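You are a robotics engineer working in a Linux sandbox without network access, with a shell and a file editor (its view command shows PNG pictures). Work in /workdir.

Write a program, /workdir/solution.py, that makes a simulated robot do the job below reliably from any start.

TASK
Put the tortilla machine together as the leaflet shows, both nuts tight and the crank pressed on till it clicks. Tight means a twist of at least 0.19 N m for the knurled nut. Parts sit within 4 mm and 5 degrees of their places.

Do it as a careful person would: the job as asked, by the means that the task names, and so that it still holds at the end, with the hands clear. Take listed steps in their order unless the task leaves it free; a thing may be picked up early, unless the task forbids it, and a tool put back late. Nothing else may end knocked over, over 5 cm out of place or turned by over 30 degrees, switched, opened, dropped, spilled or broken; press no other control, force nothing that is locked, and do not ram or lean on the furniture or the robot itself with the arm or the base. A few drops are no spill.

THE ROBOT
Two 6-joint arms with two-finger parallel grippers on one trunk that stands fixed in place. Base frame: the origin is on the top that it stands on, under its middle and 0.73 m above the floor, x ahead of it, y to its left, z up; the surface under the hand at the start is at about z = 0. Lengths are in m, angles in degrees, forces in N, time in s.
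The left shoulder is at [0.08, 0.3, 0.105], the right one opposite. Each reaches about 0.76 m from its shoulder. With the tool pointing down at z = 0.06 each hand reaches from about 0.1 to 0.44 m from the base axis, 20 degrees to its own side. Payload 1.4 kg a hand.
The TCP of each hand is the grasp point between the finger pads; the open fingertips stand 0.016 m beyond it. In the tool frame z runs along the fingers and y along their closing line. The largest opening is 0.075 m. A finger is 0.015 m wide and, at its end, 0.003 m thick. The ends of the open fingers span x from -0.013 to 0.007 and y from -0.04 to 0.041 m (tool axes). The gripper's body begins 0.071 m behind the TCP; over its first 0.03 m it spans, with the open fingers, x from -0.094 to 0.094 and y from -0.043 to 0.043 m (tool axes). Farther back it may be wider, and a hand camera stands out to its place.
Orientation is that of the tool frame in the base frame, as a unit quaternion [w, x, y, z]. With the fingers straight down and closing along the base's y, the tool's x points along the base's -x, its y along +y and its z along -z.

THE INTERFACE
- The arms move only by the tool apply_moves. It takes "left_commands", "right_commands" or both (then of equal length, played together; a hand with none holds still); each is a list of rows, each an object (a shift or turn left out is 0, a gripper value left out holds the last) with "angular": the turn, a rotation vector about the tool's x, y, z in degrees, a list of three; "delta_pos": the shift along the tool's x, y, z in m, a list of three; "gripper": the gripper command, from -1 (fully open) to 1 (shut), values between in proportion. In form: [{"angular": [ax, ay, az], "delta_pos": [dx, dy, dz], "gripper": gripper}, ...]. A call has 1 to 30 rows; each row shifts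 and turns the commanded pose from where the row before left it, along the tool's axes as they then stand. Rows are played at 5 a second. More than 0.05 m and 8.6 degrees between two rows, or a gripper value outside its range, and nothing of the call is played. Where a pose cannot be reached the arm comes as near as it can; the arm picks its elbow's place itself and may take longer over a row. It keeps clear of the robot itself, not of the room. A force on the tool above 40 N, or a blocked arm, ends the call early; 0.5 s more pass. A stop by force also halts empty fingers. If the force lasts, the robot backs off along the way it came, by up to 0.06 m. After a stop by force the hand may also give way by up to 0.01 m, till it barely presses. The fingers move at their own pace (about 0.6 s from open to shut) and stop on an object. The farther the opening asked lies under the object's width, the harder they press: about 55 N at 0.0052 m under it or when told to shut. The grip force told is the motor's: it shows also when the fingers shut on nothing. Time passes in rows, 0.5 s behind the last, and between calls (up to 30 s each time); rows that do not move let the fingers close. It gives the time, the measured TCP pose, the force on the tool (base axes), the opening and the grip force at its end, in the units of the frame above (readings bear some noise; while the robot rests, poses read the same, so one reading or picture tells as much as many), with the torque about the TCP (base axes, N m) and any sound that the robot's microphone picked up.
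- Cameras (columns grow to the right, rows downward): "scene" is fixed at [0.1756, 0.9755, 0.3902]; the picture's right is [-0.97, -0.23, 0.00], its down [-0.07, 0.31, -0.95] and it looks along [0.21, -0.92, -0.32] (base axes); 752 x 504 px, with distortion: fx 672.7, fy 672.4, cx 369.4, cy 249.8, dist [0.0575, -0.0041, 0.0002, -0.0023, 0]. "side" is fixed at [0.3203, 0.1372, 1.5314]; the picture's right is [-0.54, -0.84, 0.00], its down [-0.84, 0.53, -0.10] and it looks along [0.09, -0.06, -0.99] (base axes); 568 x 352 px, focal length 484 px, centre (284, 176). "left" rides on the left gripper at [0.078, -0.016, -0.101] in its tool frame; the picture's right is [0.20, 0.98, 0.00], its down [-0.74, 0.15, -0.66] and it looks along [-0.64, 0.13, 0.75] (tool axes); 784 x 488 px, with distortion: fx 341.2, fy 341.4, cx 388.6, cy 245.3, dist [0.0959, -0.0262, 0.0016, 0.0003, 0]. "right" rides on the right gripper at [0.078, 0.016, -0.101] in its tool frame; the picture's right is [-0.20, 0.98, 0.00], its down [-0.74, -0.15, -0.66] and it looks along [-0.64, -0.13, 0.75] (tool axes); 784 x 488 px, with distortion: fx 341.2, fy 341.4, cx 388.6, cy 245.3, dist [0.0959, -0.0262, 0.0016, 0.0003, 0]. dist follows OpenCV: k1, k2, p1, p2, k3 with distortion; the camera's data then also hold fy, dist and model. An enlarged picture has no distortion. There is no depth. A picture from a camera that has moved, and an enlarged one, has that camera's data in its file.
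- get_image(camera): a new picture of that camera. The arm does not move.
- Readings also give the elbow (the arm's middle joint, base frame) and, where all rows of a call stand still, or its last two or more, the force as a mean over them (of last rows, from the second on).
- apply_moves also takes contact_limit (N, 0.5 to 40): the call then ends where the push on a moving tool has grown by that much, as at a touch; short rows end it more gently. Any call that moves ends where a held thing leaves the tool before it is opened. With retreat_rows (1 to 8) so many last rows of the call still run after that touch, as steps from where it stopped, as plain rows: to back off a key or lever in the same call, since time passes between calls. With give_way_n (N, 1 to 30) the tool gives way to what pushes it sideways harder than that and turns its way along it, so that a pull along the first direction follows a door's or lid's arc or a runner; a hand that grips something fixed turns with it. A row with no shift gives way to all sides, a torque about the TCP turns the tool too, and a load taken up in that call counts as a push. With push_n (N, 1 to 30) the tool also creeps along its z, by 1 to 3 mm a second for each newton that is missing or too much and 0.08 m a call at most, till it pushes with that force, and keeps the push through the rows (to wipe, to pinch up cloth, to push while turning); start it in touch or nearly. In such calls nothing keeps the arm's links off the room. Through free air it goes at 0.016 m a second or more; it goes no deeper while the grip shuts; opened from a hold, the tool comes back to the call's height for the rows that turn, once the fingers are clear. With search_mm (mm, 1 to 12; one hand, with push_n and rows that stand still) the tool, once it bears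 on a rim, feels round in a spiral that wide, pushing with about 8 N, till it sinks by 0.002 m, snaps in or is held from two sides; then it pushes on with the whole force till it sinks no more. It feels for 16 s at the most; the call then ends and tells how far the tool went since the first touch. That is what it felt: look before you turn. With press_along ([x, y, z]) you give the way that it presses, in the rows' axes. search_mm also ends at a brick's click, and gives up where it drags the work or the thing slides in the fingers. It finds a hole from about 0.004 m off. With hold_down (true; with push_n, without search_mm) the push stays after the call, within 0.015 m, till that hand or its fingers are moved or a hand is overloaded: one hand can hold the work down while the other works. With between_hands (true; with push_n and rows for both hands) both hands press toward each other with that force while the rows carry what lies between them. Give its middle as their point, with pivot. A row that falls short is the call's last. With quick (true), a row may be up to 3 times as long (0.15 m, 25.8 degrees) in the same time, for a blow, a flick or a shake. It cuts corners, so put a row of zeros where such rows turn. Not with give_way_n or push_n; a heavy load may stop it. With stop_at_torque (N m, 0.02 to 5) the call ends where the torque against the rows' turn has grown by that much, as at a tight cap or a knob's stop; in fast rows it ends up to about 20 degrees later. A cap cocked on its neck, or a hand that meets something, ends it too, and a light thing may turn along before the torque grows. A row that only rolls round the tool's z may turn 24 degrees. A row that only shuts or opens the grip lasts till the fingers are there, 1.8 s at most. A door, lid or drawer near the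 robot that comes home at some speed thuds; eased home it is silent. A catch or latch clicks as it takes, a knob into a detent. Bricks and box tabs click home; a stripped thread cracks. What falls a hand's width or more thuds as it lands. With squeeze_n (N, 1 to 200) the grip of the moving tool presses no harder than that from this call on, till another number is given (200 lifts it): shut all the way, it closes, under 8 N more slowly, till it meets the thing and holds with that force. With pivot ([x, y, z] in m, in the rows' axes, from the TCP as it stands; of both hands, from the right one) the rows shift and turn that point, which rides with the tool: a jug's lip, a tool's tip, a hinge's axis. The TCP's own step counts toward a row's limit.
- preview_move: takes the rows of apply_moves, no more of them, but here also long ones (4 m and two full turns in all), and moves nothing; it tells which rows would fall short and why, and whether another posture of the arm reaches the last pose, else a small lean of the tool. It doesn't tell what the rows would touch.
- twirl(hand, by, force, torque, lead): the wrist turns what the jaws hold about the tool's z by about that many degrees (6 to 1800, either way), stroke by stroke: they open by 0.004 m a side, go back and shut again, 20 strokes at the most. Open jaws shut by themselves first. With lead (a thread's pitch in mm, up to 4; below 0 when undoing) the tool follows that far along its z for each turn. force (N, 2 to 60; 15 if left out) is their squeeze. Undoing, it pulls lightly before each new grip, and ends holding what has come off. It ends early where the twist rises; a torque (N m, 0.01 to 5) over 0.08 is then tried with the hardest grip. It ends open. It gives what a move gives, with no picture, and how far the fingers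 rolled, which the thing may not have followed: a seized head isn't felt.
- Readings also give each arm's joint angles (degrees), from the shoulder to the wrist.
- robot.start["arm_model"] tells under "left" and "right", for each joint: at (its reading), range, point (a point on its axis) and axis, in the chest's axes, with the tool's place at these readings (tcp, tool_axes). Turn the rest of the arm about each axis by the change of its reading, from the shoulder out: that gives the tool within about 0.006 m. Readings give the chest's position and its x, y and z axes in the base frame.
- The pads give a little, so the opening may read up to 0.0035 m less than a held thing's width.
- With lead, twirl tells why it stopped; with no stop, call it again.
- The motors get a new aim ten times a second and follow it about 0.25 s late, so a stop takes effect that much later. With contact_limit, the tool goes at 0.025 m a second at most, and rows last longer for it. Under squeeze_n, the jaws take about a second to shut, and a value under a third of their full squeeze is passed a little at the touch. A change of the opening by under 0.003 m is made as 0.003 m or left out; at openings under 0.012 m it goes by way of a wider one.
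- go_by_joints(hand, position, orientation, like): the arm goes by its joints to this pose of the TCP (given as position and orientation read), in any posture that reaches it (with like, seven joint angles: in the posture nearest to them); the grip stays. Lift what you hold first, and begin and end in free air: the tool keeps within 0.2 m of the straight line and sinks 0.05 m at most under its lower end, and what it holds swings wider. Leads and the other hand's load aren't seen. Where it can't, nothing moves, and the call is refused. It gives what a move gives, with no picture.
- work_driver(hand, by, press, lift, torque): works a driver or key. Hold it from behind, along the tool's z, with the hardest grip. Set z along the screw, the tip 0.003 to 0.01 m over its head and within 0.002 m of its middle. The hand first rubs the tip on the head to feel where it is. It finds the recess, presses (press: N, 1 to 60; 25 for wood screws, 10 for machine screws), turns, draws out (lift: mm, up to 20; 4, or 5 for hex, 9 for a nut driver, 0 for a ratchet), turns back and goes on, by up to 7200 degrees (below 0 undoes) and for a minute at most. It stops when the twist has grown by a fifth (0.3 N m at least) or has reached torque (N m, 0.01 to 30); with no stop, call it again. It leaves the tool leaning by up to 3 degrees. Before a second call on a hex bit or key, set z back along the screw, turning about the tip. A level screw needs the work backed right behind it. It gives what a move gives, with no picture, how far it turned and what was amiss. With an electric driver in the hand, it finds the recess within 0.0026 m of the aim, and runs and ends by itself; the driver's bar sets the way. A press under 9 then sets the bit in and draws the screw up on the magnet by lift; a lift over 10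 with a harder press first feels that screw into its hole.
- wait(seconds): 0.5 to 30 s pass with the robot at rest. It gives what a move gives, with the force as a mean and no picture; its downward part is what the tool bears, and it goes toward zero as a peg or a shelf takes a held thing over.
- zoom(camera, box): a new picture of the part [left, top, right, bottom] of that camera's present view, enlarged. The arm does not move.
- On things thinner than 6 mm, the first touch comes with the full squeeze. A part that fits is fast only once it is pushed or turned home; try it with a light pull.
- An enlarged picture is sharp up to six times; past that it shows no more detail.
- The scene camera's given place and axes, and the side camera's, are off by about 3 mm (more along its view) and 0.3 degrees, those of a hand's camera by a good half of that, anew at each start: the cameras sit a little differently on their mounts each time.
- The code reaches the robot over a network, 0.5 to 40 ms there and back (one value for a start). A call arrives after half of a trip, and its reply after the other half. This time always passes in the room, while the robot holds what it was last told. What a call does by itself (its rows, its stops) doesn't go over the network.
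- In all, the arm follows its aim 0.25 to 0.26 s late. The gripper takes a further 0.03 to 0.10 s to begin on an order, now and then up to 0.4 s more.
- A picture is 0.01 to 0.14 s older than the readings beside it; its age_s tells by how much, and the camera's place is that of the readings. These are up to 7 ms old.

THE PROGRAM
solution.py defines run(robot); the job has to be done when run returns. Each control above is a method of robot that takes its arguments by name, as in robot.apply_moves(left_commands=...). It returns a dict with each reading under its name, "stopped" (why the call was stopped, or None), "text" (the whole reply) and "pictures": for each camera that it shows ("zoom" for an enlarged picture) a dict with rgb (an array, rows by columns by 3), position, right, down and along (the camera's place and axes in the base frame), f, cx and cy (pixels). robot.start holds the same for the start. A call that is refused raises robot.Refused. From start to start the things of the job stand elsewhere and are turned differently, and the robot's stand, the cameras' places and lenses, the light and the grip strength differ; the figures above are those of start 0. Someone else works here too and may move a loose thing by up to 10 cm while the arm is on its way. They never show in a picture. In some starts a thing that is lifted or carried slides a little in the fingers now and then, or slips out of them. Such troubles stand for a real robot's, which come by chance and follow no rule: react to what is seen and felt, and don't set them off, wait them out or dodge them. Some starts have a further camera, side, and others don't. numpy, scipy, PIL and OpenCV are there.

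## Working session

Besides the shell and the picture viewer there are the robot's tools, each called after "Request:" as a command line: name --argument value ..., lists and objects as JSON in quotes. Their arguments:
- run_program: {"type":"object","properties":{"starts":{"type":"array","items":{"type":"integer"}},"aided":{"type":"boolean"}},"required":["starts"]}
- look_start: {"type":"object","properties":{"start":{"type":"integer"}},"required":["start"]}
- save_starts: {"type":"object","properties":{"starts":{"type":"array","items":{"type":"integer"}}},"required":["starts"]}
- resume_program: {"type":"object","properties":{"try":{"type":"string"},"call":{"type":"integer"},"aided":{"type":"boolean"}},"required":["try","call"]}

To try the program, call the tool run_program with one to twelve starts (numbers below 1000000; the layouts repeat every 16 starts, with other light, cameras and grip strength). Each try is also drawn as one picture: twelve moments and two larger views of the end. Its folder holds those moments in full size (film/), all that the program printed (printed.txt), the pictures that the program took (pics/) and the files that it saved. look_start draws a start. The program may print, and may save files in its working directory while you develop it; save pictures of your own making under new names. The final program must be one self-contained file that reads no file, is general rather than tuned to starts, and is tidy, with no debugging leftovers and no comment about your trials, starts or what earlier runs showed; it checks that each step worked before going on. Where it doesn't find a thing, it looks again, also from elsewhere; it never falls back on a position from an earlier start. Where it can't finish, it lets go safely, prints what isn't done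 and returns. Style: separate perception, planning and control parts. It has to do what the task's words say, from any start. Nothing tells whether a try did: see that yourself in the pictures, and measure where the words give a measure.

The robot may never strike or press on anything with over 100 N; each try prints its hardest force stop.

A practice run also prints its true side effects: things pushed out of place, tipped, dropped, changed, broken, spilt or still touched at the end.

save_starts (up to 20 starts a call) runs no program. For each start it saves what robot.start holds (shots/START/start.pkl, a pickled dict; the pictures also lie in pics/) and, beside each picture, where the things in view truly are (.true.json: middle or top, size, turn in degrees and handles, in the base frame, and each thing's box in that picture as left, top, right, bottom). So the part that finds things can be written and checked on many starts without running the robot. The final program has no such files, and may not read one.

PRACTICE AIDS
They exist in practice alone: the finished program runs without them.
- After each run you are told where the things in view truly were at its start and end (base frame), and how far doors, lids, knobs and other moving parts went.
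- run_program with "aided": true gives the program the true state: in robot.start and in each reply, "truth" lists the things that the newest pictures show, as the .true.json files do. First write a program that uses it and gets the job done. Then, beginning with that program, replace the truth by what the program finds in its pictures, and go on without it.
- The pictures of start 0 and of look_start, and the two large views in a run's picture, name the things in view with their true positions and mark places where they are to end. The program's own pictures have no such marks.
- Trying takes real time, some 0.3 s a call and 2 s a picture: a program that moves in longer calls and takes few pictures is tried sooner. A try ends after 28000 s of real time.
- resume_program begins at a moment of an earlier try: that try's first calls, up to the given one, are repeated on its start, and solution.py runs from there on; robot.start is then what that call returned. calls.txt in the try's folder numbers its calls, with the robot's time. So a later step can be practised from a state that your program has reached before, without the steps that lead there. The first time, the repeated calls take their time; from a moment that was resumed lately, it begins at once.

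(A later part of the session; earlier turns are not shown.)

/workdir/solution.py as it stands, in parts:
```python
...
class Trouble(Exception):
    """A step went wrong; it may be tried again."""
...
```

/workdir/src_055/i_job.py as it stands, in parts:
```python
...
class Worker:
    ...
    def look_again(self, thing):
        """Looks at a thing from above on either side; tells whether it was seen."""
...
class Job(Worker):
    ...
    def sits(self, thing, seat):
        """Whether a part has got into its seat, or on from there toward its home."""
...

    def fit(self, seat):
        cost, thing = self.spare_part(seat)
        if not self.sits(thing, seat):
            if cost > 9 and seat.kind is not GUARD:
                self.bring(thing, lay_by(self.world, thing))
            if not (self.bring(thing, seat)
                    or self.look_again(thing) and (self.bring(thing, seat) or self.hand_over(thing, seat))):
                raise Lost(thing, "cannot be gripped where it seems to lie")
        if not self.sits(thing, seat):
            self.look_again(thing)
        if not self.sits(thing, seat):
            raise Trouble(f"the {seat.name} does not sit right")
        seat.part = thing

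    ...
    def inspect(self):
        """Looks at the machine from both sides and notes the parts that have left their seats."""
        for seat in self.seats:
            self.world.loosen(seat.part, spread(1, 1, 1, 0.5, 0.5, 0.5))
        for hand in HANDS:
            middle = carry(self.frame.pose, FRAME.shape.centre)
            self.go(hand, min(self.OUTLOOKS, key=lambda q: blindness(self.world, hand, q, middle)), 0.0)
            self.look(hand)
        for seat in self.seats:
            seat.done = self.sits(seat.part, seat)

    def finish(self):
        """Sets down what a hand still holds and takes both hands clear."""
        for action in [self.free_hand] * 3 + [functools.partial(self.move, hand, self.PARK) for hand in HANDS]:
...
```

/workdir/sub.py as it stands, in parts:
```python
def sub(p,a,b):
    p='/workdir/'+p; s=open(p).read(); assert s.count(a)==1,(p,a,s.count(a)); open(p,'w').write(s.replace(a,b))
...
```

Request:
run_program --starts '[157,162,163,164,165,166,167,168,169]'

```text
start 157: the program ran to its end; ended at 945 s after 533 calls; force stops 0; side effects: none; picture: runs/056_start157/film.png
truly, at the start (base frame, m): tortilla machine frame middle [0.325, 0.045, 0.062], turned -90.0 degrees; white roller middle [0.375, 0.353, 0.035], turned -180.0 degrees; blue roller middle [0.295, 0.364, 0.035], turned -180.0 degrees; bearing bar middle [0.44, 0.24, 0.022], turned -90.0 degrees; bearing bar middle [0.434, 0.314, 0.022], turned 1.0 degrees; gear guard middle [0.469, 0.385, 0.058], turned 0.0 degrees; dough hopper middle [0.483, -0.208, 0.034], turned -93.0 degrees; hopper lid middle [0.509, -0.354, 0.025], turned -99.0 degrees; tortilla slide middle [0.356, -0.193, 0.023], turned -93.0 degrees; knurled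 nut middle [0.488, 0.306, 0.016], turned 176.0 degrees; knurled nut middle [0.221, 0.301, 0.008], turned -158.0 degrees; machine crank middle [0.35, -0.351, 0.018], turned -3.0 degrees; parts board middle [0.38, 0.315, 0.02], turned -90.0 degrees; parts board middle [0.409, -0.272, 0.004], turned -93.0 degrees; tortilla machine leaflet middle [0.625, 0.3, 0.133], turned -90.0 degrees; glass cloth middle [0.665, -0.192, 0.151], its own corners [[0.763, -0.255, 0.049], [0.587, -0.117, 0.047], [0.576, -0.129, 0.05], [0.745, -0.27, 0.05]], 13% lying open
truly, at the end (base frame, m): tortilla machine frame middle [0.325, 0.045, 0.062], turned -90.0 degrees; white roller middle [0.349, 0.027, 0.08], turned -180.0 degrees; blue roller middle [0.302, 0.038, 0.08], turned -180.0 degrees; bearing bar middle [0.325, -0.036, 0.099], turned -90.0 degrees; bearing bar middle [0.325, 0.1, 0.099], turned -90.0 degrees; gear guard middle [0.325, 0.123, 0.062], turned -90.0 degrees; dough hopper middle [0.324, 0.032, 0.131], turned -90.0 degrees; hopper lid middle [0.325, 0.033, 0.168], turned -90.0 degrees; tortilla slide middle [0.321, 0.032, 0.027], turned -90.0 degrees; knurled nut middle [0.325, -0.035, 0.12], turned 103.0 degrees; knurled nut middle [0.325, 0.101, 0.12], turned 36.0 degrees; machine crank middle [0.349, -0.085, 0.054], turned 179.0 degrees; parts board middle [0.38, 0.315, 0.02], turned -90.0 degrees; parts board middle [0.409, -0.272, 0.004], turned -93.0 degrees; tortilla machine leaflet middle [0.625, 0.3, 0.133], turned -90.0 degrees; pot cloth middle [0.656, -0.434, 0.222], its own corners [[0.739, -0.352, 0.134], [0.563, -0.482, 0.12], [0.57, -0.512, 0.143], [0.751, -0.377, 0.127]], 14% lying open
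truly, parts that move: second towel arm turns from 0 (shut) to 122 (open) degrees: 77 at the start, 77 to 77 on the way, 77 at the end; lowest towel arm turns from 0 (shut) to 122 (open) degrees: 42 at the start, 42 to 42 on the way, 42 at the end
The tortilla machine is put together.

start 162: the program ran to its end; ended at 1041 s after 566 calls; force stops 0; side effects: none; picture: runs/056_start162/film.png
truly, at the start (base frame, m): tortilla machine frame middle [0.325, 0.145, 0.062], turned -90.0 degrees; white roller middle [0.375, 0.453, 0.035], turned -180.0 degrees; blue roller middle [0.295, 0.464, 0.035], turned -180.0 degrees; bearing bar middle [0.44, 0.34, 0.022], turned -90.0 degrees; bearing bar middle [0.44, 0.288, 0.022], turned -90.0 degrees; gear guard middle [0.469, 0.485, 0.058], turned 0.0 degrees; dough hopper middle [0.439, -0.089, 0.034], turned -85.0 degrees; hopper lid middle [0.515, -0.275, 0.024], turned -19.0 degrees; tortilla slide middle [0.312, -0.092, 0.023], turned -85.0 degrees; knurled nut middle [0.345, 0.3, 0.016], turned -90.0 degrees; knurled nut middle [0.227, 0.408, 0.008], turned 83.0 degrees; machine crank middle [0.327, -0.249, 0.018], turned 5.0 degrees; parts board middle [0.374, -0.162, 0.004], turned -85.0 degrees; pot cloth middle [0.656, -0.334, 0.222], its own corners [[0.739, -0.252, 0.134], [0.563, -0.382, 0.12], [0.57, -0.412, 0.143], [0.751, -0.277, 0.127]], 14% lying open; parts board middle [0.38, 0.415, 0.02], turned -90.0 degrees; second towel arm middle [0.657, -0.206, 0.28], turned to 77.0 degrees (shut 0.0, open 122.0)
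truly, at the end (base frame, m): tortilla machine frame middle [0.325, 0.145, 0.062], turned -90.0 degrees; white roller middle [0.349, 0.127, 0.08], turned 180.0 degrees; blue roller middle [0.302, 0.138, 0.08], turned 180.0 degrees; bearing bar middle [0.325, 0.2, 0.099], turned -90.0 degrees; bearing bar middle [0.325, 0.064, 0.099], turned -91.0 degrees; gear guard middle [0.324, 0.223, 0.062], turned -90.0 degrees; dough hopper middle [0.325, 0.132, 0.131], turned -90.0 degrees; hopper lid middle [0.326, 0.132, 0.168], turned 90.0 degrees; tortilla slide middle [0.321, 0.133, 0.027], turned -90.0 degrees; knurled nut middle [0.325, 0.065, 0.12], turned 31.0 degrees; knurled nut middle [0.325, 0.201, 0.12], turned -61.0 degrees; machine crank middle [0.347, 0.015, 0.054], turned 180.0 degrees; parts board middle [0.38, 0.415, 0.02], turned -90.0 degrees; parts board middle [0.374, -0.162, 0.004], turned -85.0 degrees; tortilla machine leaflet middle [0.619, 0.422, 0.133], turned -90.0 degrees; pot cloth middle [0.656, -0.334, 0.222], its own corners [[0.739, -0.252, 0.134], [0.563, -0.382, 0.12], [0.57, -0.412, 0.143], [0.751, -0.277, 0.127]], 14% lying open
truly, parts that move: second towel arm turns from 0 (shut) to 122 (open) degrees: 77 at the start, 77 to 77 on the way, 77 at the end; third towel arm turns from 0 (shut) to 122 (open) degrees: 117 at the start, 117 to 117 on the way, 117 at the end; lowest towel arm turns from 0 (shut) to 122 (open) degrees: 42 at the start, 42 to 42 on the way, 42 at the end
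lid: the right hand was stopped (stopped in row 6 (right hand): the held thing left the tool; the commanded pose is now the measured one)
lid: the lid is not where it was
lid: the lid cannot be gripped where it seems to lie
The tortilla machine is put together.

start 163: the program ran to its end; ended at 930 s after 527 calls; force stops 0; side effects: none; picture: runs/056_start163/film.png
truly, at the start (base frame, m): tortilla machine frame middle [0.325, 0.095, 0.062], turned -90.0 degrees; white roller middle [0.379, 0.415, 0.035], turned -179.0 degrees; blue roller middle [0.299, 0.425, 0.035], turned -179.0 degrees; bearing bar middle [0.437, 0.335, 0.022], turned 5.0 degrees; bearing bar middle [0.447, 0.251, 0.022], turned -89.0 degrees; gear guard middle [0.473, 0.449, 0.058], turned 1.0 degrees; dough hopper middle [0.446, -0.174, 0.034], turned -87.0 degrees; hopper lid middle [0.472, -0.38, 0.025], turned -22.0 degrees; tortilla slide middle [0.319, -0.174, 0.023], turned -87.0 degrees; knurled nut middle [0.352, 0.262, 0.016], turned -89.0 degrees; knurled nut middle [0.296, 0.261, 0.016], turned -89.0 degrees; machine crank middle [0.33, -0.331, 0.018], turned 3.0 degrees; parts board middle [0.38, -0.246, 0.004], turned -87.0 degrees; parts board middle [0.385, 0.377, 0.02], turned -89.0 degrees; tortilla machine leaflet middle [0.625, 0.35, 0.133], turned -90.0 degrees; pot cloth middle [0.656, -0.384, 0.222], its own corners [[0.739, -0.302, 0.134], [0.563, -0.432, 0.12], [0.57, -0.462, 0.143], [0.751, -0.327, 0.127]], 14% lying open
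truly, at the end (base frame, m): tortilla machine frame middle [0.325, 0.095, 0.062], turned -90.0 degrees; white roller middle [0.349, 0.076, 0.08], turned -180.0 degrees; blue roller middle [0.302, 0.086, 0.08], turned -180.0 degrees; bearing bar middle [0.325, 0.014, 0.099], turned 90.0 degrees; bearing bar middle [0.326, 0.15, 0.099], turned -90.0 degrees; gear guard middle [0.326, 0.173, 0.062], turned -90.0 degrees; dough hopper middle [0.325, 0.082, 0.131], turned -91.0 degrees; hopper lid middle [0.325, 0.083, 0.168], turned 90.0 degrees; tortilla slide middle [0.321, 0.082, 0.027], turned -90.0 degrees; knurled nut middle [0.325, 0.015, 0.12], turned -7.0 degrees; knurled nut middle [0.325, 0.151, 0.12], turned -54.0 degrees; machine crank middle [0.347, -0.036, 0.054], turned 180.0 degrees; parts board middle [0.385, 0.378, 0.02], turned -89.0 degrees; parts board middle [0.38, -0.246, 0.004], turned -87.0 degrees; tortilla machine leaflet middle [0.625, 0.35, 0.133], turned -90.0 degrees; pot cloth middle [0.656, -0.384, 0.222], its own corners [[0.739, -0.302, 0.134], [0.563, -0.432, 0.12], [0.57, -0.462, 0.143], [0.751, -0.327, 0.127]], 14% lying open
truly, parts that move: second towel arm turns from 0 (shut) to 122 (open) degrees: 77 at the start, 77 to 77 on the way, 77 at the end; third towel arm turns from 0 (shut) to 122 (open) degrees: 117 at the start, 117 to 117 on the way, 117 at the end; lowest towel arm turns from 0 (shut) to 122 (open) degrees: 42 at the start, 42 to 42 on the way, 42 at the end
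The tortilla machine is put together.

start 164: the program ran to its end; ended at 932 s after 517 calls; force stops 0; side effects: none; picture: runs/056_start164/film.png
truly, at the start (base frame, m): tortilla machine frame middle [0.325, -0.005, 0.062], turned -90.0 degrees; white roller middle [0.375, 0.303, 0.035], turned -180.0 degrees; blue roller middle [0.295, 0.314, 0.035], turned -180.0 degrees; bearing bar middle [0.44, 0.19, 0.022], turned -90.0 degrees; bearing bar middle [0.44, 0.138, 0.022], turned -90.0 degrees; gear guard middle [0.469, 0.335, 0.058], turned 0.0 degrees; dough hopper middle [0.471, -0.251, 0.034], turned -96.0 degrees; hopper lid middle [0.431, -0.46, 0.025], turned 90.0 degrees; tortilla slide middle [0.345, -0.23, 0.023], turned -96.0 degrees; knurled nut middle [0.446, 0.249, 0.016], turned 143.0 degrees; knurled nut middle [0.236, 0.229, 0.008], turned -120.0 degrees; machine crank middle [0.331, -0.387, 0.018], turned -6.0 degrees; parts board middle [0.38, 0.265, 0.02], turned -90.0 degrees; parts board middle [0.393, -0.31, 0.004], turned -96.0 degrees; tortilla machine leaflet middle [0.62, 0.242, 0.133], turned -90.0 degrees; glass cloth middle [0.665, -0.242, 0.151], its own corners [[0.763, -0.305, 0.049], [0.587, -0.167, 0.047], [0.576, -0.179, 0.05], [0.745, -0.32, 0.05]], 13% lying open
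truly, at the end (base frame, m): tortilla machine frame middle [0.325, -0.005, 0.062], turned -90.0 degrees; white roller middle [0.349, -0.023, 0.08], turned 180.0 degrees; blue roller middle [0.301, -0.012, 0.08], turned -180.0 degrees; bearing bar middle [0.325, 0.05, 0.099], turned -90.0 degrees; bearing bar middle [0.325, -0.086, 0.099], turned -90.0 degrees; gear guard middle [0.325, 0.072, 0.061], turned -90.0 degrees; dough hopper middle [0.325, -0.018, 0.131], turned -91.0 degrees; hopper lid middle [0.324, -0.018, 0.168], turned 89.0 degrees; tortilla slide middle [0.321, -0.018, 0.027], turned -90.0 degrees; knurled nut middle [0.325, -0.085, 0.12], turned 139.0 degrees; knurled nut middle [0.325, 0.051, 0.12], turned 167.0 degrees; machine crank middle [0.348, -0.135, 0.054], turned 180.0 degrees; parts board middle [0.393, -0.31, 0.004], turned -96.0 degrees; parts board middle [0.38, 0.265, 0.02], turned -90.0 degrees; pot cloth middle [0.656, -0.484, 0.222], its own corners [[0.739, -0.402, 0.134], [0.563, -0.532, 0.12], [0.57, -0.562, 0.143], [0.751, -0.427, 0.127]], 14% lying open; second towel arm middle [0.657, -0.356, 0.28], turned to 77.0 degrees (shut 0.0, open 122.0)
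truly, parts that move: second towel arm turns from 0 (shut) to 122 (open) degrees: 77 at the start, 77 to 77 on the way, 77 at the end; lowest towel arm turns from 0 (shut) to 122 (open) degrees: 42 at the start, 42 to 42 on the way, 42 at the end
nut: the nut is not where it was
The tortilla machine is put together.

start 165: the program ran to its end; ended at 892 s after 498 calls; force stops 0; side effects: none; picture: runs/056_start165/film.png
truly, at the start (base frame, m): tortilla machine frame middle [0.325, 0.045, 0.062], turned -90.0 degrees; white roller middle [0.375, 0.353, 0.035], turned -180.0 degrees; blue roller middle [0.295, 0.364, 0.035], turned -180.0 degrees; bearing bar middle [0.44, 0.24, 0.022], turned -90.0 degrees; bearing bar middle [0.44, 0.188, 0.022], turned -90.0 degrees; gear guard middle [0.469, 0.385, 0.058], turned 0.0 degrees; dough hopper middle [0.485, -0.192, 0.034], turned -98.0 degrees; hopper lid middle [0.51, -0.352, 0.025], turned 50.0 degrees; tortilla slide middle [0.36, -0.167, 0.023], turned -98.0 degrees; knurled nut middle [0.345, 0.2, 0.016], turned -90.0 degrees; knurled nut middle [0.289, 0.2, 0.016], turned -90.0 degrees; machine crank middle [0.342, -0.324, 0.018], turned -8.0 degrees; parts board middle [0.38, 0.315, 0.02], turned -90.0 degrees; parts board middle [0.406, -0.249, 0.004], turned -98.0 degrees; tortilla machine leaflet middle [0.625, 0.3, 0.133], turned -90.0 degrees; glass cloth middle [0.665, -0.192, 0.151], its own corners [[0.763, -0.255, 0.049], [0.587, -0.117, 0.047], [0.576, -0.129, 0.05], [0.745, -0.27, 0.05]], 13% lying open
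truly, at the end (base frame, m): tortilla machine frame middle [0.325, 0.045, 0.062], turned -90.0 degrees; white roller middle [0.349, 0.027, 0.08], turned -180.0 degrees; blue roller middle [0.302, 0.037, 0.08], turned -180.0 degrees; bearing bar middle [0.325, -0.036, 0.099], turned -90.0 degrees; bearing bar middle [0.325, 0.1, 0.099], turned -90.0 degrees; gear guard middle [0.325, 0.122, 0.061], turned -90.0 degrees; dough hopper middle [0.326, 0.032, 0.131], turned -90.0 degrees; hopper lid middle [0.327, 0.033, 0.168], turned 90.0 degrees; tortilla slide middle [0.321, 0.032, 0.027], turned -90.0 degrees; knurled nut middle [0.325, -0.035, 0.12], turned -114.0 degrees; knurled nut middle [0.325, 0.101, 0.12], turned 29.0 degrees; machine crank middle [0.349, -0.085, 0.054], turned 179.0 degrees; parts board middle [0.38, 0.315, 0.02], turned -90.0 degrees; parts board middle [0.406, -0.249, 0.004], turned -98.0 degrees; pot cloth middle [0.656, -0.434, 0.222], its own corners [[0.739, -0.352, 0.134], [0.563, -0.482, 0.12], [0.57, -0.512, 0.143], [0.751, -0.377, 0.127]], 14% lying open; tortilla machine leaflet middle [0.625, 0.3, 0.133], turned -90.0 degrees
truly, parts that move: second towel arm turns from 0 (shut) to 122 (open) degrees: 77 at the start, 77 to 77 on the way, 77 at the end; third towel arm turns from 0 (shut) to 122 (open) degrees: 117 at the start, 117 to 117 on the way, 117 at the end; lowest towel arm turns from 0 (shut) to 122 (open) degrees: 42 at the start, 42 to 42 on the way, 42 at the end
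Not done: lid

start 166: the program ran to its end; ended at 941 s after 522 calls; force stops 0; side effects: none; picture: runs/056_start166/film.png
truly, at the start (base frame, m): tortilla machine frame middle [0.325, -0.055, 0.062], turned -90.0 degrees; white roller middle [0.375, 0.253, 0.035], turned -180.0 degrees; blue roller middle [0.295, 0.264, 0.035], turned -180.0 degrees; bearing bar middle [0.44, 0.14, 0.022], turned -90.0 degrees; bearing bar middle [0.463, 0.06, 0.018], turned -37.0 degrees; gear guard middle [0.469, 0.285, 0.058], turned 0.0 degrees; dough hopper middle [0.509, -0.26, 0.033], turned 93.0 degrees; hopper lid middle [0.488, -0.516, 0.025], turned 171.0 degrees; tortilla slide middle [0.353, -0.321, 0.023], turned -82.0 degrees; knurled nut middle [0.428, 0.274, 0.016], turned 168.0 degrees; machine crank middle [0.378, -0.478, 0.018], turned 8.0 degrees; parts board middle [0.38, 0.215, 0.02], turned -90.0 degrees; parts board middle [0.42, -0.388, 0.004], turned -82.0 degrees; tortilla machine leaflet middle [0.623, 0.184, 0.133], turned -90.0 degrees; glass cloth middle [0.665, -0.292, 0.151], its own corners [[0.763, -0.355, 0.049], [0.587, -0.217, 0.047], [0.576, -0.229, 0.05], [0.745, -0.37, 0.05]], 13% lying open; short divider middle [0.478, 0.38, -0.185], turned -90.0 degrees
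truly, at the end (base frame, m): tortilla machine frame middle [0.325, -0.055, 0.062], turned -90.0 degrees; white roller middle [0.349, -0.073, 0.08], turned 180.0 degrees; blue roller middle [0.301, -0.062, 0.08], turned -180.0 degrees; bearing bar middle [0.324, -0.136, 0.099], turned -90.0 degrees; bearing bar middle [0.325, 0.0, 0.099], turned 90.0 degrees; gear guard middle [0.325, 0.022, 0.061], turned -90.0 degrees; dough hopper middle [0.326, -0.069, 0.131], turned 90.0 degrees; hopper lid middle [0.326, -0.069, 0.168], turned -90.0 degrees; tortilla slide middle [0.321, -0.066, 0.027], turned -90.0 degrees; knurled nut middle [0.325, -0.135, 0.12], turned 136.0 degrees; machine crank middle [0.347, -0.185, 0.054], turned 180.0 degrees; parts board middle [0.42, -0.388, 0.004], turned -82.0 degrees; parts board middle [0.38, 0.215, 0.02], turned -90.0 degrees; ironing basket middle [0.295, -0.41, -0.167], turned -90.0 degrees; second towel arm middle [0.657, -0.406, 0.28], turned to 77.0 degrees (shut 0.0, open 122.0); pot cloth middle [0.656, -0.534, 0.222], its own corners [[0.739, -0.452, 0.134], [0.563, -0.582, 0.12], [0.57, -0.612, 0.143], [0.751, -0.477, 0.127]], 14% lying open
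truly, parts that move: second towel arm turns from 0 (shut) to 122 (open) degrees: 77 at the start, 77 to 77 on the way, 77 at the end; lowest towel arm turns from 0 (shut) to 122 (open) degrees: 42 at the start, 42 to 42 on the way, 42 at the end; top towel arm turns from 0 (shut) to 122 (open) degrees: 12 at the start, 12 to 12 on the way, 12 at the end
The tortilla machine is put together.

start 167: the program ran to its end; ended at 848 s after 474 calls; force stops 0; side effects: none; picture: runs/056_start167/film.png
truly, at the start (base frame, m): tortilla machine frame middle [0.325, 0.045, 0.062], turned -90.0 degrees; white roller middle [0.375, 0.353, 0.035], turned -180.0 degrees; blue roller middle [0.295, 0.364, 0.035], turned -180.0 degrees; bearing bar middle [0.44, 0.24, 0.022], turned -90.0 degrees; bearing bar middle [0.44, 0.188, 0.022], turned -90.0 degrees; gear guard middle [0.469, 0.385, 0.058], turned 0.0 degrees; dough hopper middle [0.474, -0.188, 0.034], turned -101.0 degrees; hopper lid middle [0.502, -0.361, 0.024], turned -110.0 degrees; tortilla slide middle [0.351, -0.158, 0.023], turned -101.0 degrees; knurled nut middle [0.464, 0.287, 0.016], turned -69.0 degrees; knurled nut middle [0.289, 0.2, 0.016], turned -90.0 degrees; machine crank middle [0.324, -0.314, 0.018], turned -11.0 degrees; parts board middle [0.38, 0.315, 0.02], turned -90.0 degrees; parts board middle [0.393, -0.242, 0.004], turned -101.0 degrees; tortilla machine leaflet middle [0.621, 0.288, 0.133], turned -90.0 degrees; glass cloth middle [0.665, -0.192, 0.151], its own corners [[0.763, -0.255, 0.049], [0.587, -0.117, 0.047], [0.576, -0.129, 0.05], [0.745, -0.27, 0.05]], 13% lying open
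truly, at the end (base frame, m): tortilla machine frame middle [0.325, 0.045, 0.062], turned -90.0 degrees; white roller middle [0.349, 0.027, 0.08], turned 180.0 degrees; blue roller middle [0.301, 0.037, 0.08], turned -180.0 degrees; bearing bar middle [0.324, -0.036, 0.099], turned -90.0 degrees; bearing bar middle [0.325, 0.1, 0.099], turned -90.0 degrees; gear guard middle [0.326, 0.123, 0.062], turned -90.0 degrees; dough hopper middle [0.326, 0.032, 0.131], turned -90.0 degrees; hopper lid middle [0.326, 0.032, 0.168], turned -91.0 degrees; tortilla slide middle [0.321, 0.032, 0.027], turned -90.0 degrees; knurled nut middle [0.325, 0.101, 0.12], turned 98.0 degrees; knurled nut middle [0.325, -0.035, 0.12], turned 150.0 degrees; machine crank middle [0.349, -0.085, 0.054], turned 179.0 degrees; parts board middle [0.383, 0.313, 0.02], turned -89.0 degrees; parts board middle [0.393, -0.242, 0.004], turned -101.0 degrees; tortilla machine leaflet middle [0.621, 0.288, 0.133], turned -90.0 degrees; pot cloth middle [0.656, -0.434, 0.222], its own corners [[0.739, -0.352, 0.134], [0.563, -0.482, 0.12], [0.57, -0.512, 0.143], [0.751, -0.377, 0.127]], 14% lying open
truly, parts that move: second towel arm turns from 0 (shut) to 122 (open) degrees: 77 at the start, 77 to 77 on the way, 77 at the end; third towel arm turns from 0 (shut) to 122 (open) degrees: 117 at the start, 117 to 117 on the way, 117 at the end; lowest towel arm turns from 0 (shut) to 122 (open) degrees: 42 at the start, 42 to 42 on the way, 42 at the end
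The tortilla machine is put together.

start 168: the program ran to its end; ended at 976 s after 550 calls; force stops 0; side effects: none; picture: runs/056_start168/film.png
truly, at the start (base frame, m): tortilla machine frame middle [0.325, 0.045, 0.062], turned -90.0 degrees; white roller middle [0.375, 0.353, 0.035], turned -180.0 degrees; blue roller middle [0.295, 0.364, 0.035], turned -180.0 degrees; bearing bar middle [0.44, 0.24, 0.022], turned -90.0 degrees; bearing bar middle [0.44, 0.188, 0.022], turned -90.0 degrees; gear guard middle [0.469, 0.385, 0.058], turned 0.0 degrees; dough hopper middle [0.475, -0.177, 0.034], turned -95.0 degrees; hopper lid middle [0.506, -0.371, 0.025], turned -35.0 degrees; tortilla slide middle [0.349, -0.159, 0.023], turned -95.0 degrees; knurled nut middle [0.345, 0.2, 0.016], turned -90.0 degrees; knurled nut middle [0.289, 0.2, 0.016], turned -90.0 degrees; machine crank middle [0.338, -0.316, 0.018], turned -5.0 degrees; parts board middle [0.38, 0.315, 0.02], turned -90.0 degrees; parts board middle [0.399, -0.239, 0.004], turned -95.0 degrees; tortilla machine leaflet middle [0.625, 0.3, 0.133], turned -90.0 degrees; glass cloth middle [0.665, -0.192, 0.151], its own corners [[0.763, -0.255, 0.049], [0.587, -0.117, 0.047], [0.576, -0.129, 0.05], [0.745, -0.27, 0.05]], 13% lying open
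truly, at the end (base frame, m): tortilla machine frame middle [0.325, 0.045, 0.062], turned -90.0 degrees; white roller middle [0.349, 0.028, 0.08], turned 180.0 degrees; blue roller middle [0.301, 0.038, 0.08], turned -180.0 degrees; bearing bar middle [0.326, -0.036, 0.099], turned -90.0 degrees; bearing bar middle [0.325, 0.101, 0.099], turned -90.0 degrees; gear guard middle [0.325, 0.122, 0.061], turned -90.0 degrees; dough hopper middle [0.326, 0.033, 0.131], turned -90.0 degrees; hopper lid middle [0.327, 0.033, 0.168], turned -90.0 degrees; tortilla slide middle [0.321, 0.032, 0.027], turned -90.0 degrees; knurled nut middle [0.325, -0.035, 0.12], turned -55.0 degrees; knurled nut middle [0.325, 0.101, 0.12], turned -43.0 degrees; parts board middle [0.381, 0.315, 0.02], turned -90.0 degrees; parts board middle [0.399, -0.239, 0.004], turned -95.0 degrees; tortilla machine leaflet middle [0.625, 0.3, 0.133], turned -90.0 degrees; pot cloth middle [0.656, -0.434, 0.222], its own corners [[0.739, -0.352, 0.134], [0.563, -0.482, 0.12], [0.57, -0.512, 0.143], [0.751, -0.377, 0.127]], 14% lying open; second towel arm middle [0.657, -0.306, 0.28], turned to 77.0 degrees (shut 0.0, open 122.0)
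truly, parts that move: second towel arm turns from 0 (shut) to 122 (open) degrees: 77 at the start, 77 to 77 on the way, 77 at the end; third towel arm turns from 0 (shut) to 122 (open) degrees: 117 at the start, 117 to 117 on the way, 117 at the end; lowest towel arm turns from 0 (shut) to 122 (open) degrees: 42 at the start, 42 to 42 on the way, 42 at the end; top towel arm turns from 0 (shut) to 122 (open) degrees: 12 at the start, 12 to 12 on the way, 12 at the end
The tortilla machine is put together.

start 169: the program ran to its end; ended at 908 s after 501 calls; force stops 0; side effects: none; picture: runs/056_start169/film.png
truly, at the start (base frame, m): tortilla machine frame middle [0.325, 0.045, 0.062], turned -90.0 degrees; white roller middle [0.375, 0.353, 0.035], turned -180.0 degrees; blue roller middle [0.295, 0.364, 0.035], turned -180.0 degrees; bearing bar middle [0.427, 0.308, 0.022], turned -1.0 degrees; bearing bar middle [0.44, 0.188, 0.022], turned -90.0 degrees; gear guard middle [0.469, 0.385, 0.058], turned 0.0 degrees; dough hopper middle [0.471, -0.13, 0.033], turned 92.0 degrees; hopper lid middle [0.497, -0.362, 0.025], turned 48.0 degrees; tortilla slide middle [0.332, -0.172, 0.023], turned -92.0 degrees; knurled nut middle [0.469, 0.279, 0.016], turned 105.0 degrees; knurled nut middle [0.289, 0.2, 0.016], turned -90.0 degrees; machine crank middle [0.329, -0.33, 0.018], turned -2.0 degrees; parts board middle [0.38, 0.315, 0.02], turned -90.0 degrees; parts board middle [0.386, -0.249, 0.004], turned -92.0 degrees; tortilla machine leaflet middle [0.621, 0.279, 0.133], turned -91.0 degrees; glass cloth middle [0.665, -0.192, 0.151], its own corners [[0.763, -0.255, 0.049], [0.587, -0.117, 0.047], [0.576, -0.129, 0.05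], [0.745, -0.27, 0.05]], 13% lying open
truly, at the end (base frame, m): tortilla machine frame middle [0.325, 0.045, 0.062], turned -90.0 degrees; white roller middle [0.349, 0.027, 0.08], turned 180.0 degrees; blue roller middle [0.301, 0.037, 0.08], turned -180.0 degrees; bearing bar middle [0.325, 0.1, 0.1], turned 90.0 degrees; bearing bar middle [0.325, -0.036, 0.099], turned -90.0 degrees; gear guard middle [0.326, 0.123, 0.062], turned -90.0 degrees; dough hopper middle [0.326, 0.033, 0.131], turned 90.0 degrees; hopper lid middle [0.326, 0.033, 0.168], turned 90.0 degrees; tortilla slide middle [0.321, 0.032, 0.027], turned -90.0 degrees; knurled nut middle [0.325, 0.101, 0.12], turned -89.0 degrees; knurled nut middle [0.325, -0.035, 0.12], turned -102.0 degrees; machine crank middle [0.348, -0.085, 0.054], turned 180.0 degrees; parts board middle [0.381, 0.315, 0.02], turned -90.0 degrees; parts board middle [0.386, -0.249, 0.004], turned -92.0 degrees; tortilla machine leaflet middle [0.621, 0.279, 0.133], turned -91.0 degrees; pot cloth middle [0.656, -0.434, 0.222], its own corners [[0.739, -0.352, 0.134], [0.563, -0.482, 0.12], [0.57, -0.512, 0.143], [0.751, -0.377, 0.127]], 14% lying open
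truly, parts that move: second towel arm turns from 0 (shut) to 122 (open) degrees: 77 at the start, 77 to 77 on the way, 77 at the end; lowest towel arm turns from 0 (shut) to 122 (open) degrees: 42 at the start, 42 to 42 on the way, 42 at the end; third towel arm turns from 0 (shut) to 122 (open) degrees: 117 at the start, 117 to 117 on the way, 117 at the end
The tortilla machine is put together.
```

```bash
cd /workdir; python endviews.py 056 right; ls runs/056_start165/pics | tail -4; grep -n "def look_again" -A22 src/*.py | cut -d- -f3- | cut -c1-140; grep -n "def confirm" -A16 src/*.py | cut -c1-150; grep -n "Seat(" src/g_plan.py
```

```text
540_left.json
540_left.png
544_right.json
544_right.png
src/i_job.py:86:    def look_again(self, thing):
        """Looks at a thing from above on either side; tells whether it was seen."""
        self.world.loosen(thing, self.UNSURE)
        seen = False
        for hand in HANDS:
            self.park(other_hand(hand))
            seen |= self.post_lookout(hand, thing) and self.look(hand, thing)
        return seen

    def shot(self, hand, q):
        self.go(hand, q, 0.0)
        picture = self.hands.picture(hand)
        self.sight.calibrate(hand, picture)
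        view = self.sight.view(hand, picture)
        self.sight.track_all(hand, view)
        return Shot(self.sight, hand, view)

    def survey(self):
        """Looks over the whole table and finds the frame and the parts."""
        for hand, tool in self.world.tools.items():
            self.hands.travel(hand, [np.r_[tool.q[0], -2, 88, 82, 90, 0], self.PARK], 0.0)
        shots = [[self.shot(hand, q) for q in (self.LEVEL[hand], *self.OUTLOOKS)] for hand in HANDS]
        self.sight.discover_missing([shot for series in shots for shot in series[1:]])
src/i_job.py:82:    def confirm(self, hand, thing, slack):
src/i_job.py-83-        if not self.spot(hand, thing, slack):
src/i_job.py-84-            raise Lost(thing)
src/i_job.py-85-
src/i_job.py-86-    def look_again(self, thing):
src/i_job.py-87-        """Looks at a thing from above on either side; tells whether it was seen."""
src/i_job.py-88-        self.world.loosen(thing, self.UNSURE)
src/i_job.py-89-        seen = False
src/i_job.py-90-        for hand in HANDS:
src/i_job.py-91-            self.park(other_hand(hand))
src/i_job.py-92-            seen |= self.post_lookout(hand, thing) and self.look(hand, thing)
src/i_job.py-93-        return seen
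src/i_job.py-94-
src/i_job.py-95-    def shot(self, hand, q):
src/i_job.py-96-        self.go(hand, q, 0.0)
src/i_job.py-97-        picture = self.hands.picture(hand)
src/i_job.py-98-        self.sight.calibrate(hand, picture)
349:        return Seat(self.name, self.kind, place, (10,), way_out, variants=[(inverse(place) @ like, 0.0)],
581:        return Seat(stand.kind.name, kind, inverse(frame.pose) @ stand.pose, (42, 29), early=(4.5, 6), play=4)
590:    return Seat("free spot", kind, np.eye(4), (30, 16), early=(0, 12),
607:    white = Seat("white roller", WHITE, at(SLOT_X, 0, AXLE_Z), (58, 31), variants=rolled)
608:    blue = Seat("blue roller", BLUE, at(-SLOT_X, 0, AXLE_Z), (58, 31), early=(0, 7.5), variants=rolled)
609:    bars = [Seat("bearing bar", BAR, at(0, side * WALL_Y, WALL_TOP - 18.9), (34, 22.5), early=(0, 4.5),
611:    nuts = [Seat("nut", NUT, at(0, side * WALL_Y, BAR_TOP + 6.4), (17, 7), variants=turned_nut, home=-6.4 * EZ,
613:    guard = Seat("gear guard", GUARD, at(0, 95, 11.8), (52, 41.5), early=(12, 18), play=3)
614:    hopper = Seat("hopper", HOPPER, at(0, 0, BAR_TOP - 7.5), (26, 11), bearers=bars)
615:    lid = Seat("lid", LID, at(0, 0, BAR_TOP + 37.4), (21, 10), bearers=[hopper])
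616:    slide = Seat("slide", SLIDE, at(-50, 0, 11.8), (80, 68), way_out=(-1, 0, 0.12), early=(0, 12),
618:    crank = Seat("crank", CRANK, at(SLOT_X, -88, AXLE_Z), (30, 17), way_out=-EY, variants=swung, home=2 * EY,
```

View /workdir/v/end_right.jpg

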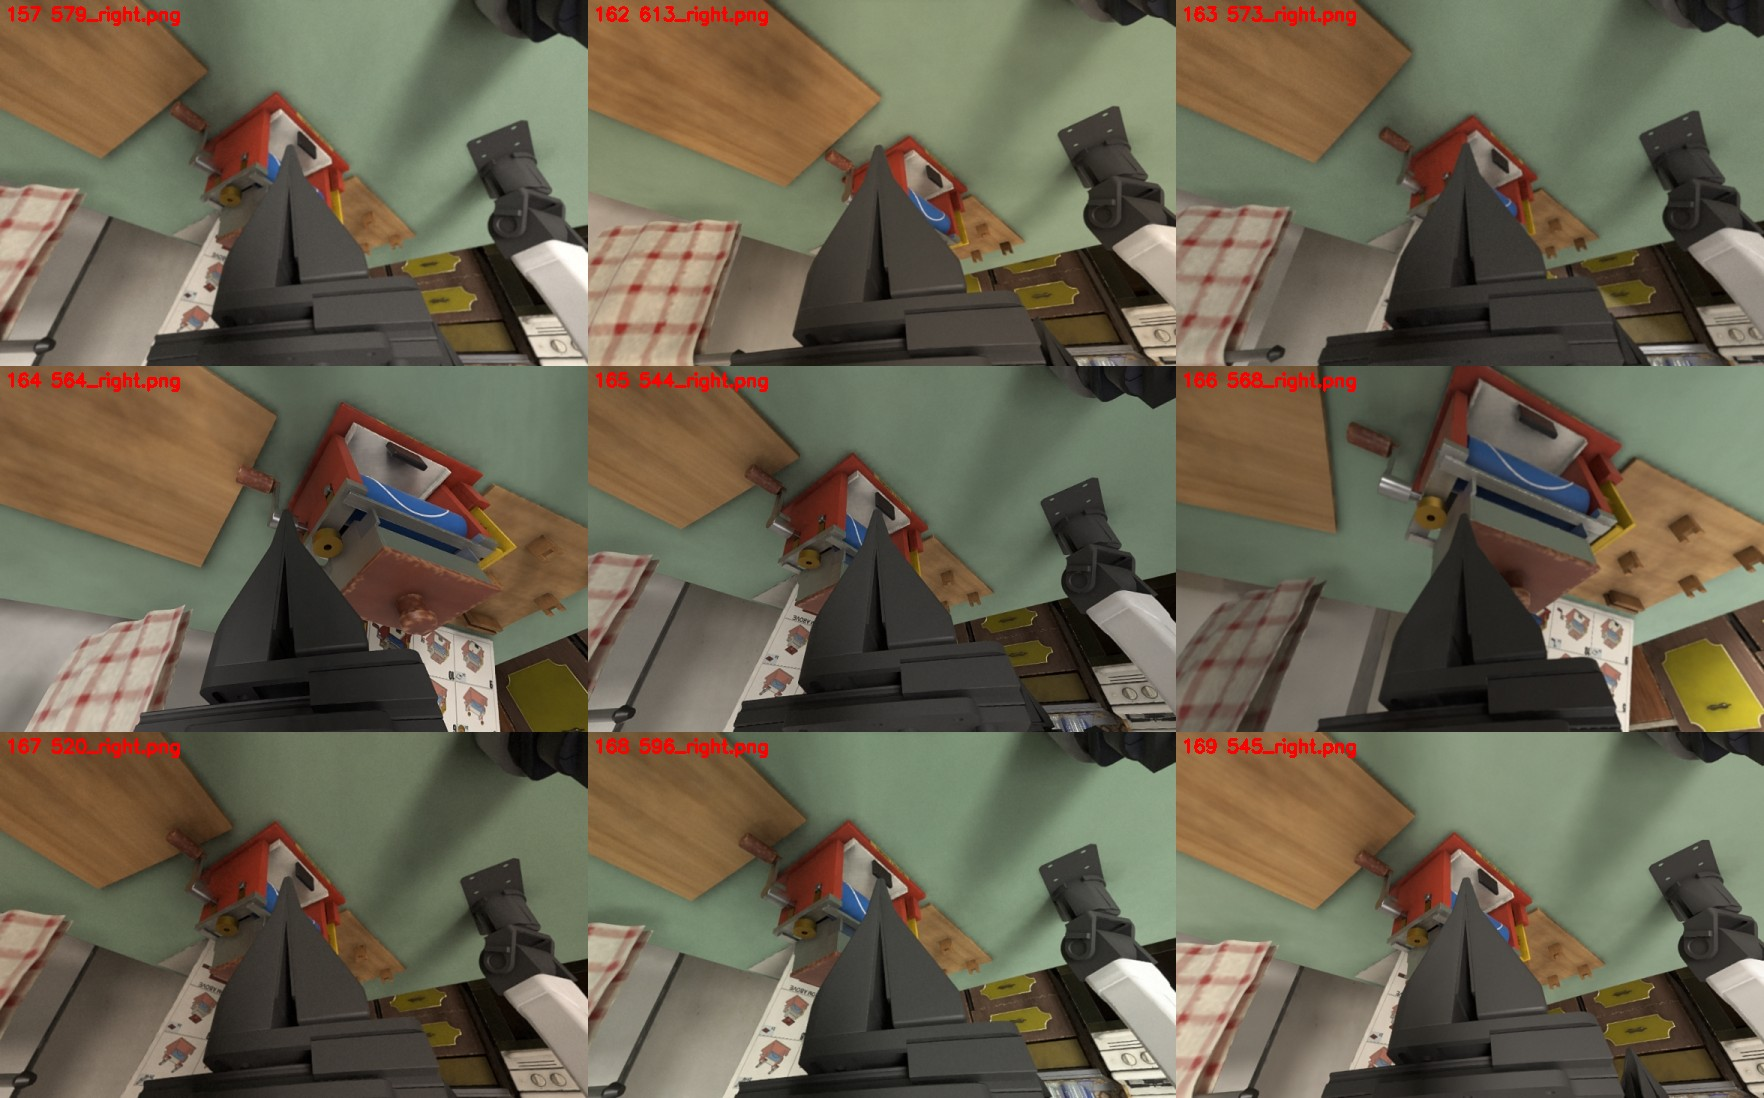

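View /workdir/runs/056_start165/film.png

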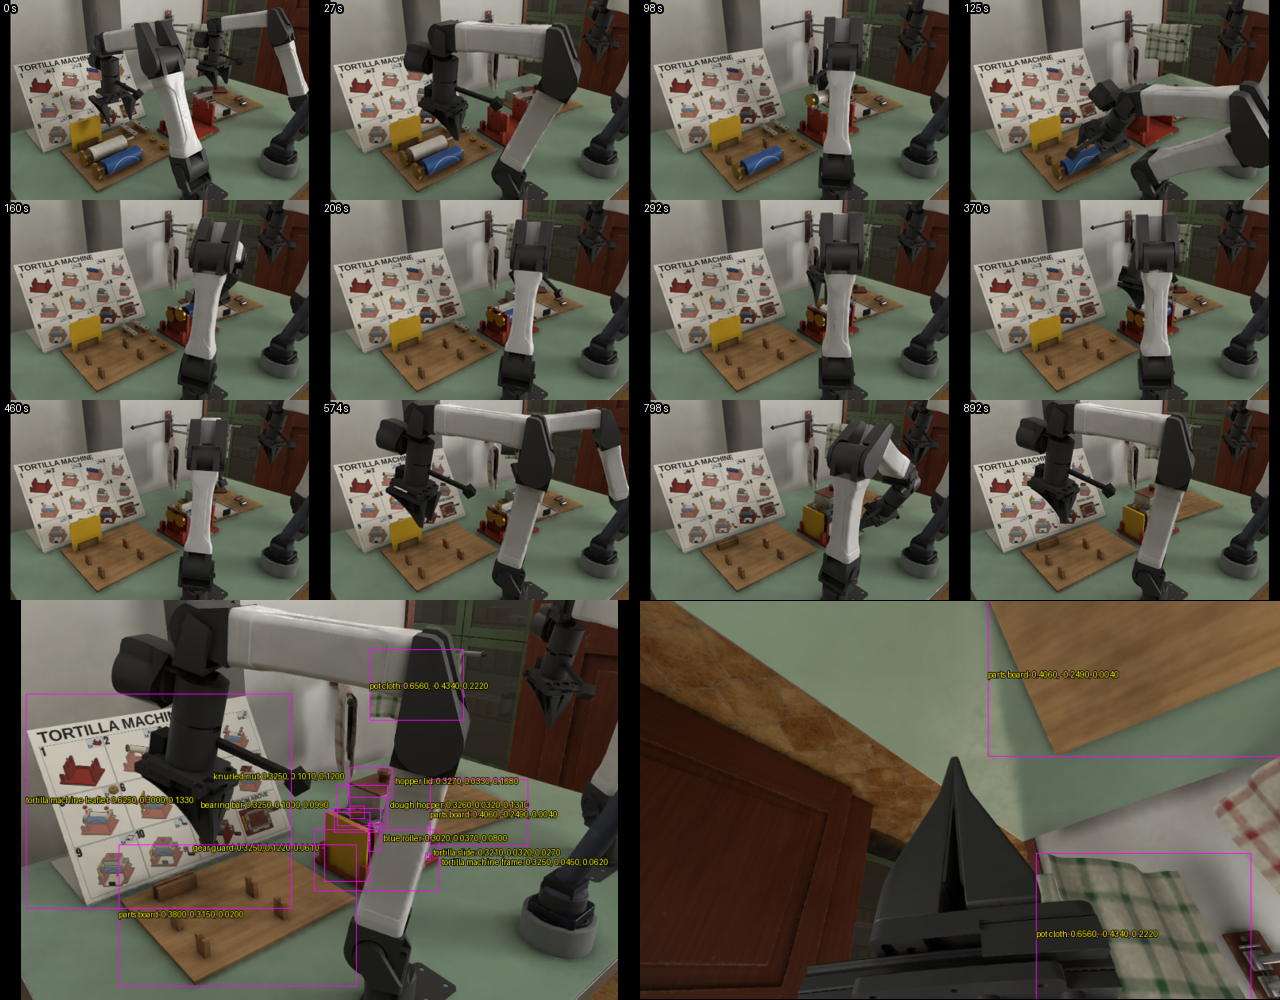

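```bash
cd /workdir && cat > p33.py <<'EOF'
from sub import sub
sub('src/i_job.py', '''    def fit(self, seat):
        cost, thing''', '''    def proves_seated(self, thing, seat):
        """Whether a part sits, after a closer look if it seems not to."""
        if not self.sits(thing, seat):
            self.look_again(thing)
        return self.sits(thing, seat)

    def fit(self, seat):
        cost, thing''')
sub('src/i_job.py', '''        if not self.sits(thing, seat):
            self.look_again(thing)
        if not self.sits(thing, seat):
            raise Trouble(f"the {seat.name} does not sit right")''', '''        if not self.proves_seated(thing, seat):
            raise Trouble(f"the {seat.name} does not sit right")''')
sub('src/i_job.py', '''            seat.done = self.sits(seat.part, seat)
''', '''            seat.done = self.sits(seat.part, seat)
        for seat in self.seats:
            seat.done = seat.done or self.proves_seated(seat.part, seat)
''')
EOF
python p33.py && python build.py && python tidy.py && python -c "import solution" && cp solution.py sol_built_057.py && rm -rf src_057 && cp -r src src_057 && diff sol_built_055.py solution.py; python endviews.py 056 left
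```

```text
once only: []
attrs never read set()
lines >120: 0 >130: 0 max 120
[]
2548a2549,2554
>     def proves_seated(self, thing, seat):
>         """Whether a part sits, after a closer look if it seems not to."""
>         if not self.sits(thing, seat):
>             self.look_again(thing)
>         return self.sits(thing, seat)
> 
2557,2559c2563
<         if not self.sits(thing, seat):
<             self.look_again(thing)
<         if not self.sits(thing, seat):
---
>         if not self.proves_seated(thing, seat):
2740a2745,2746
>         for seat in self.seats:
>             seat.done = seat.done or self.proves_seated(seat.part, seat)
```

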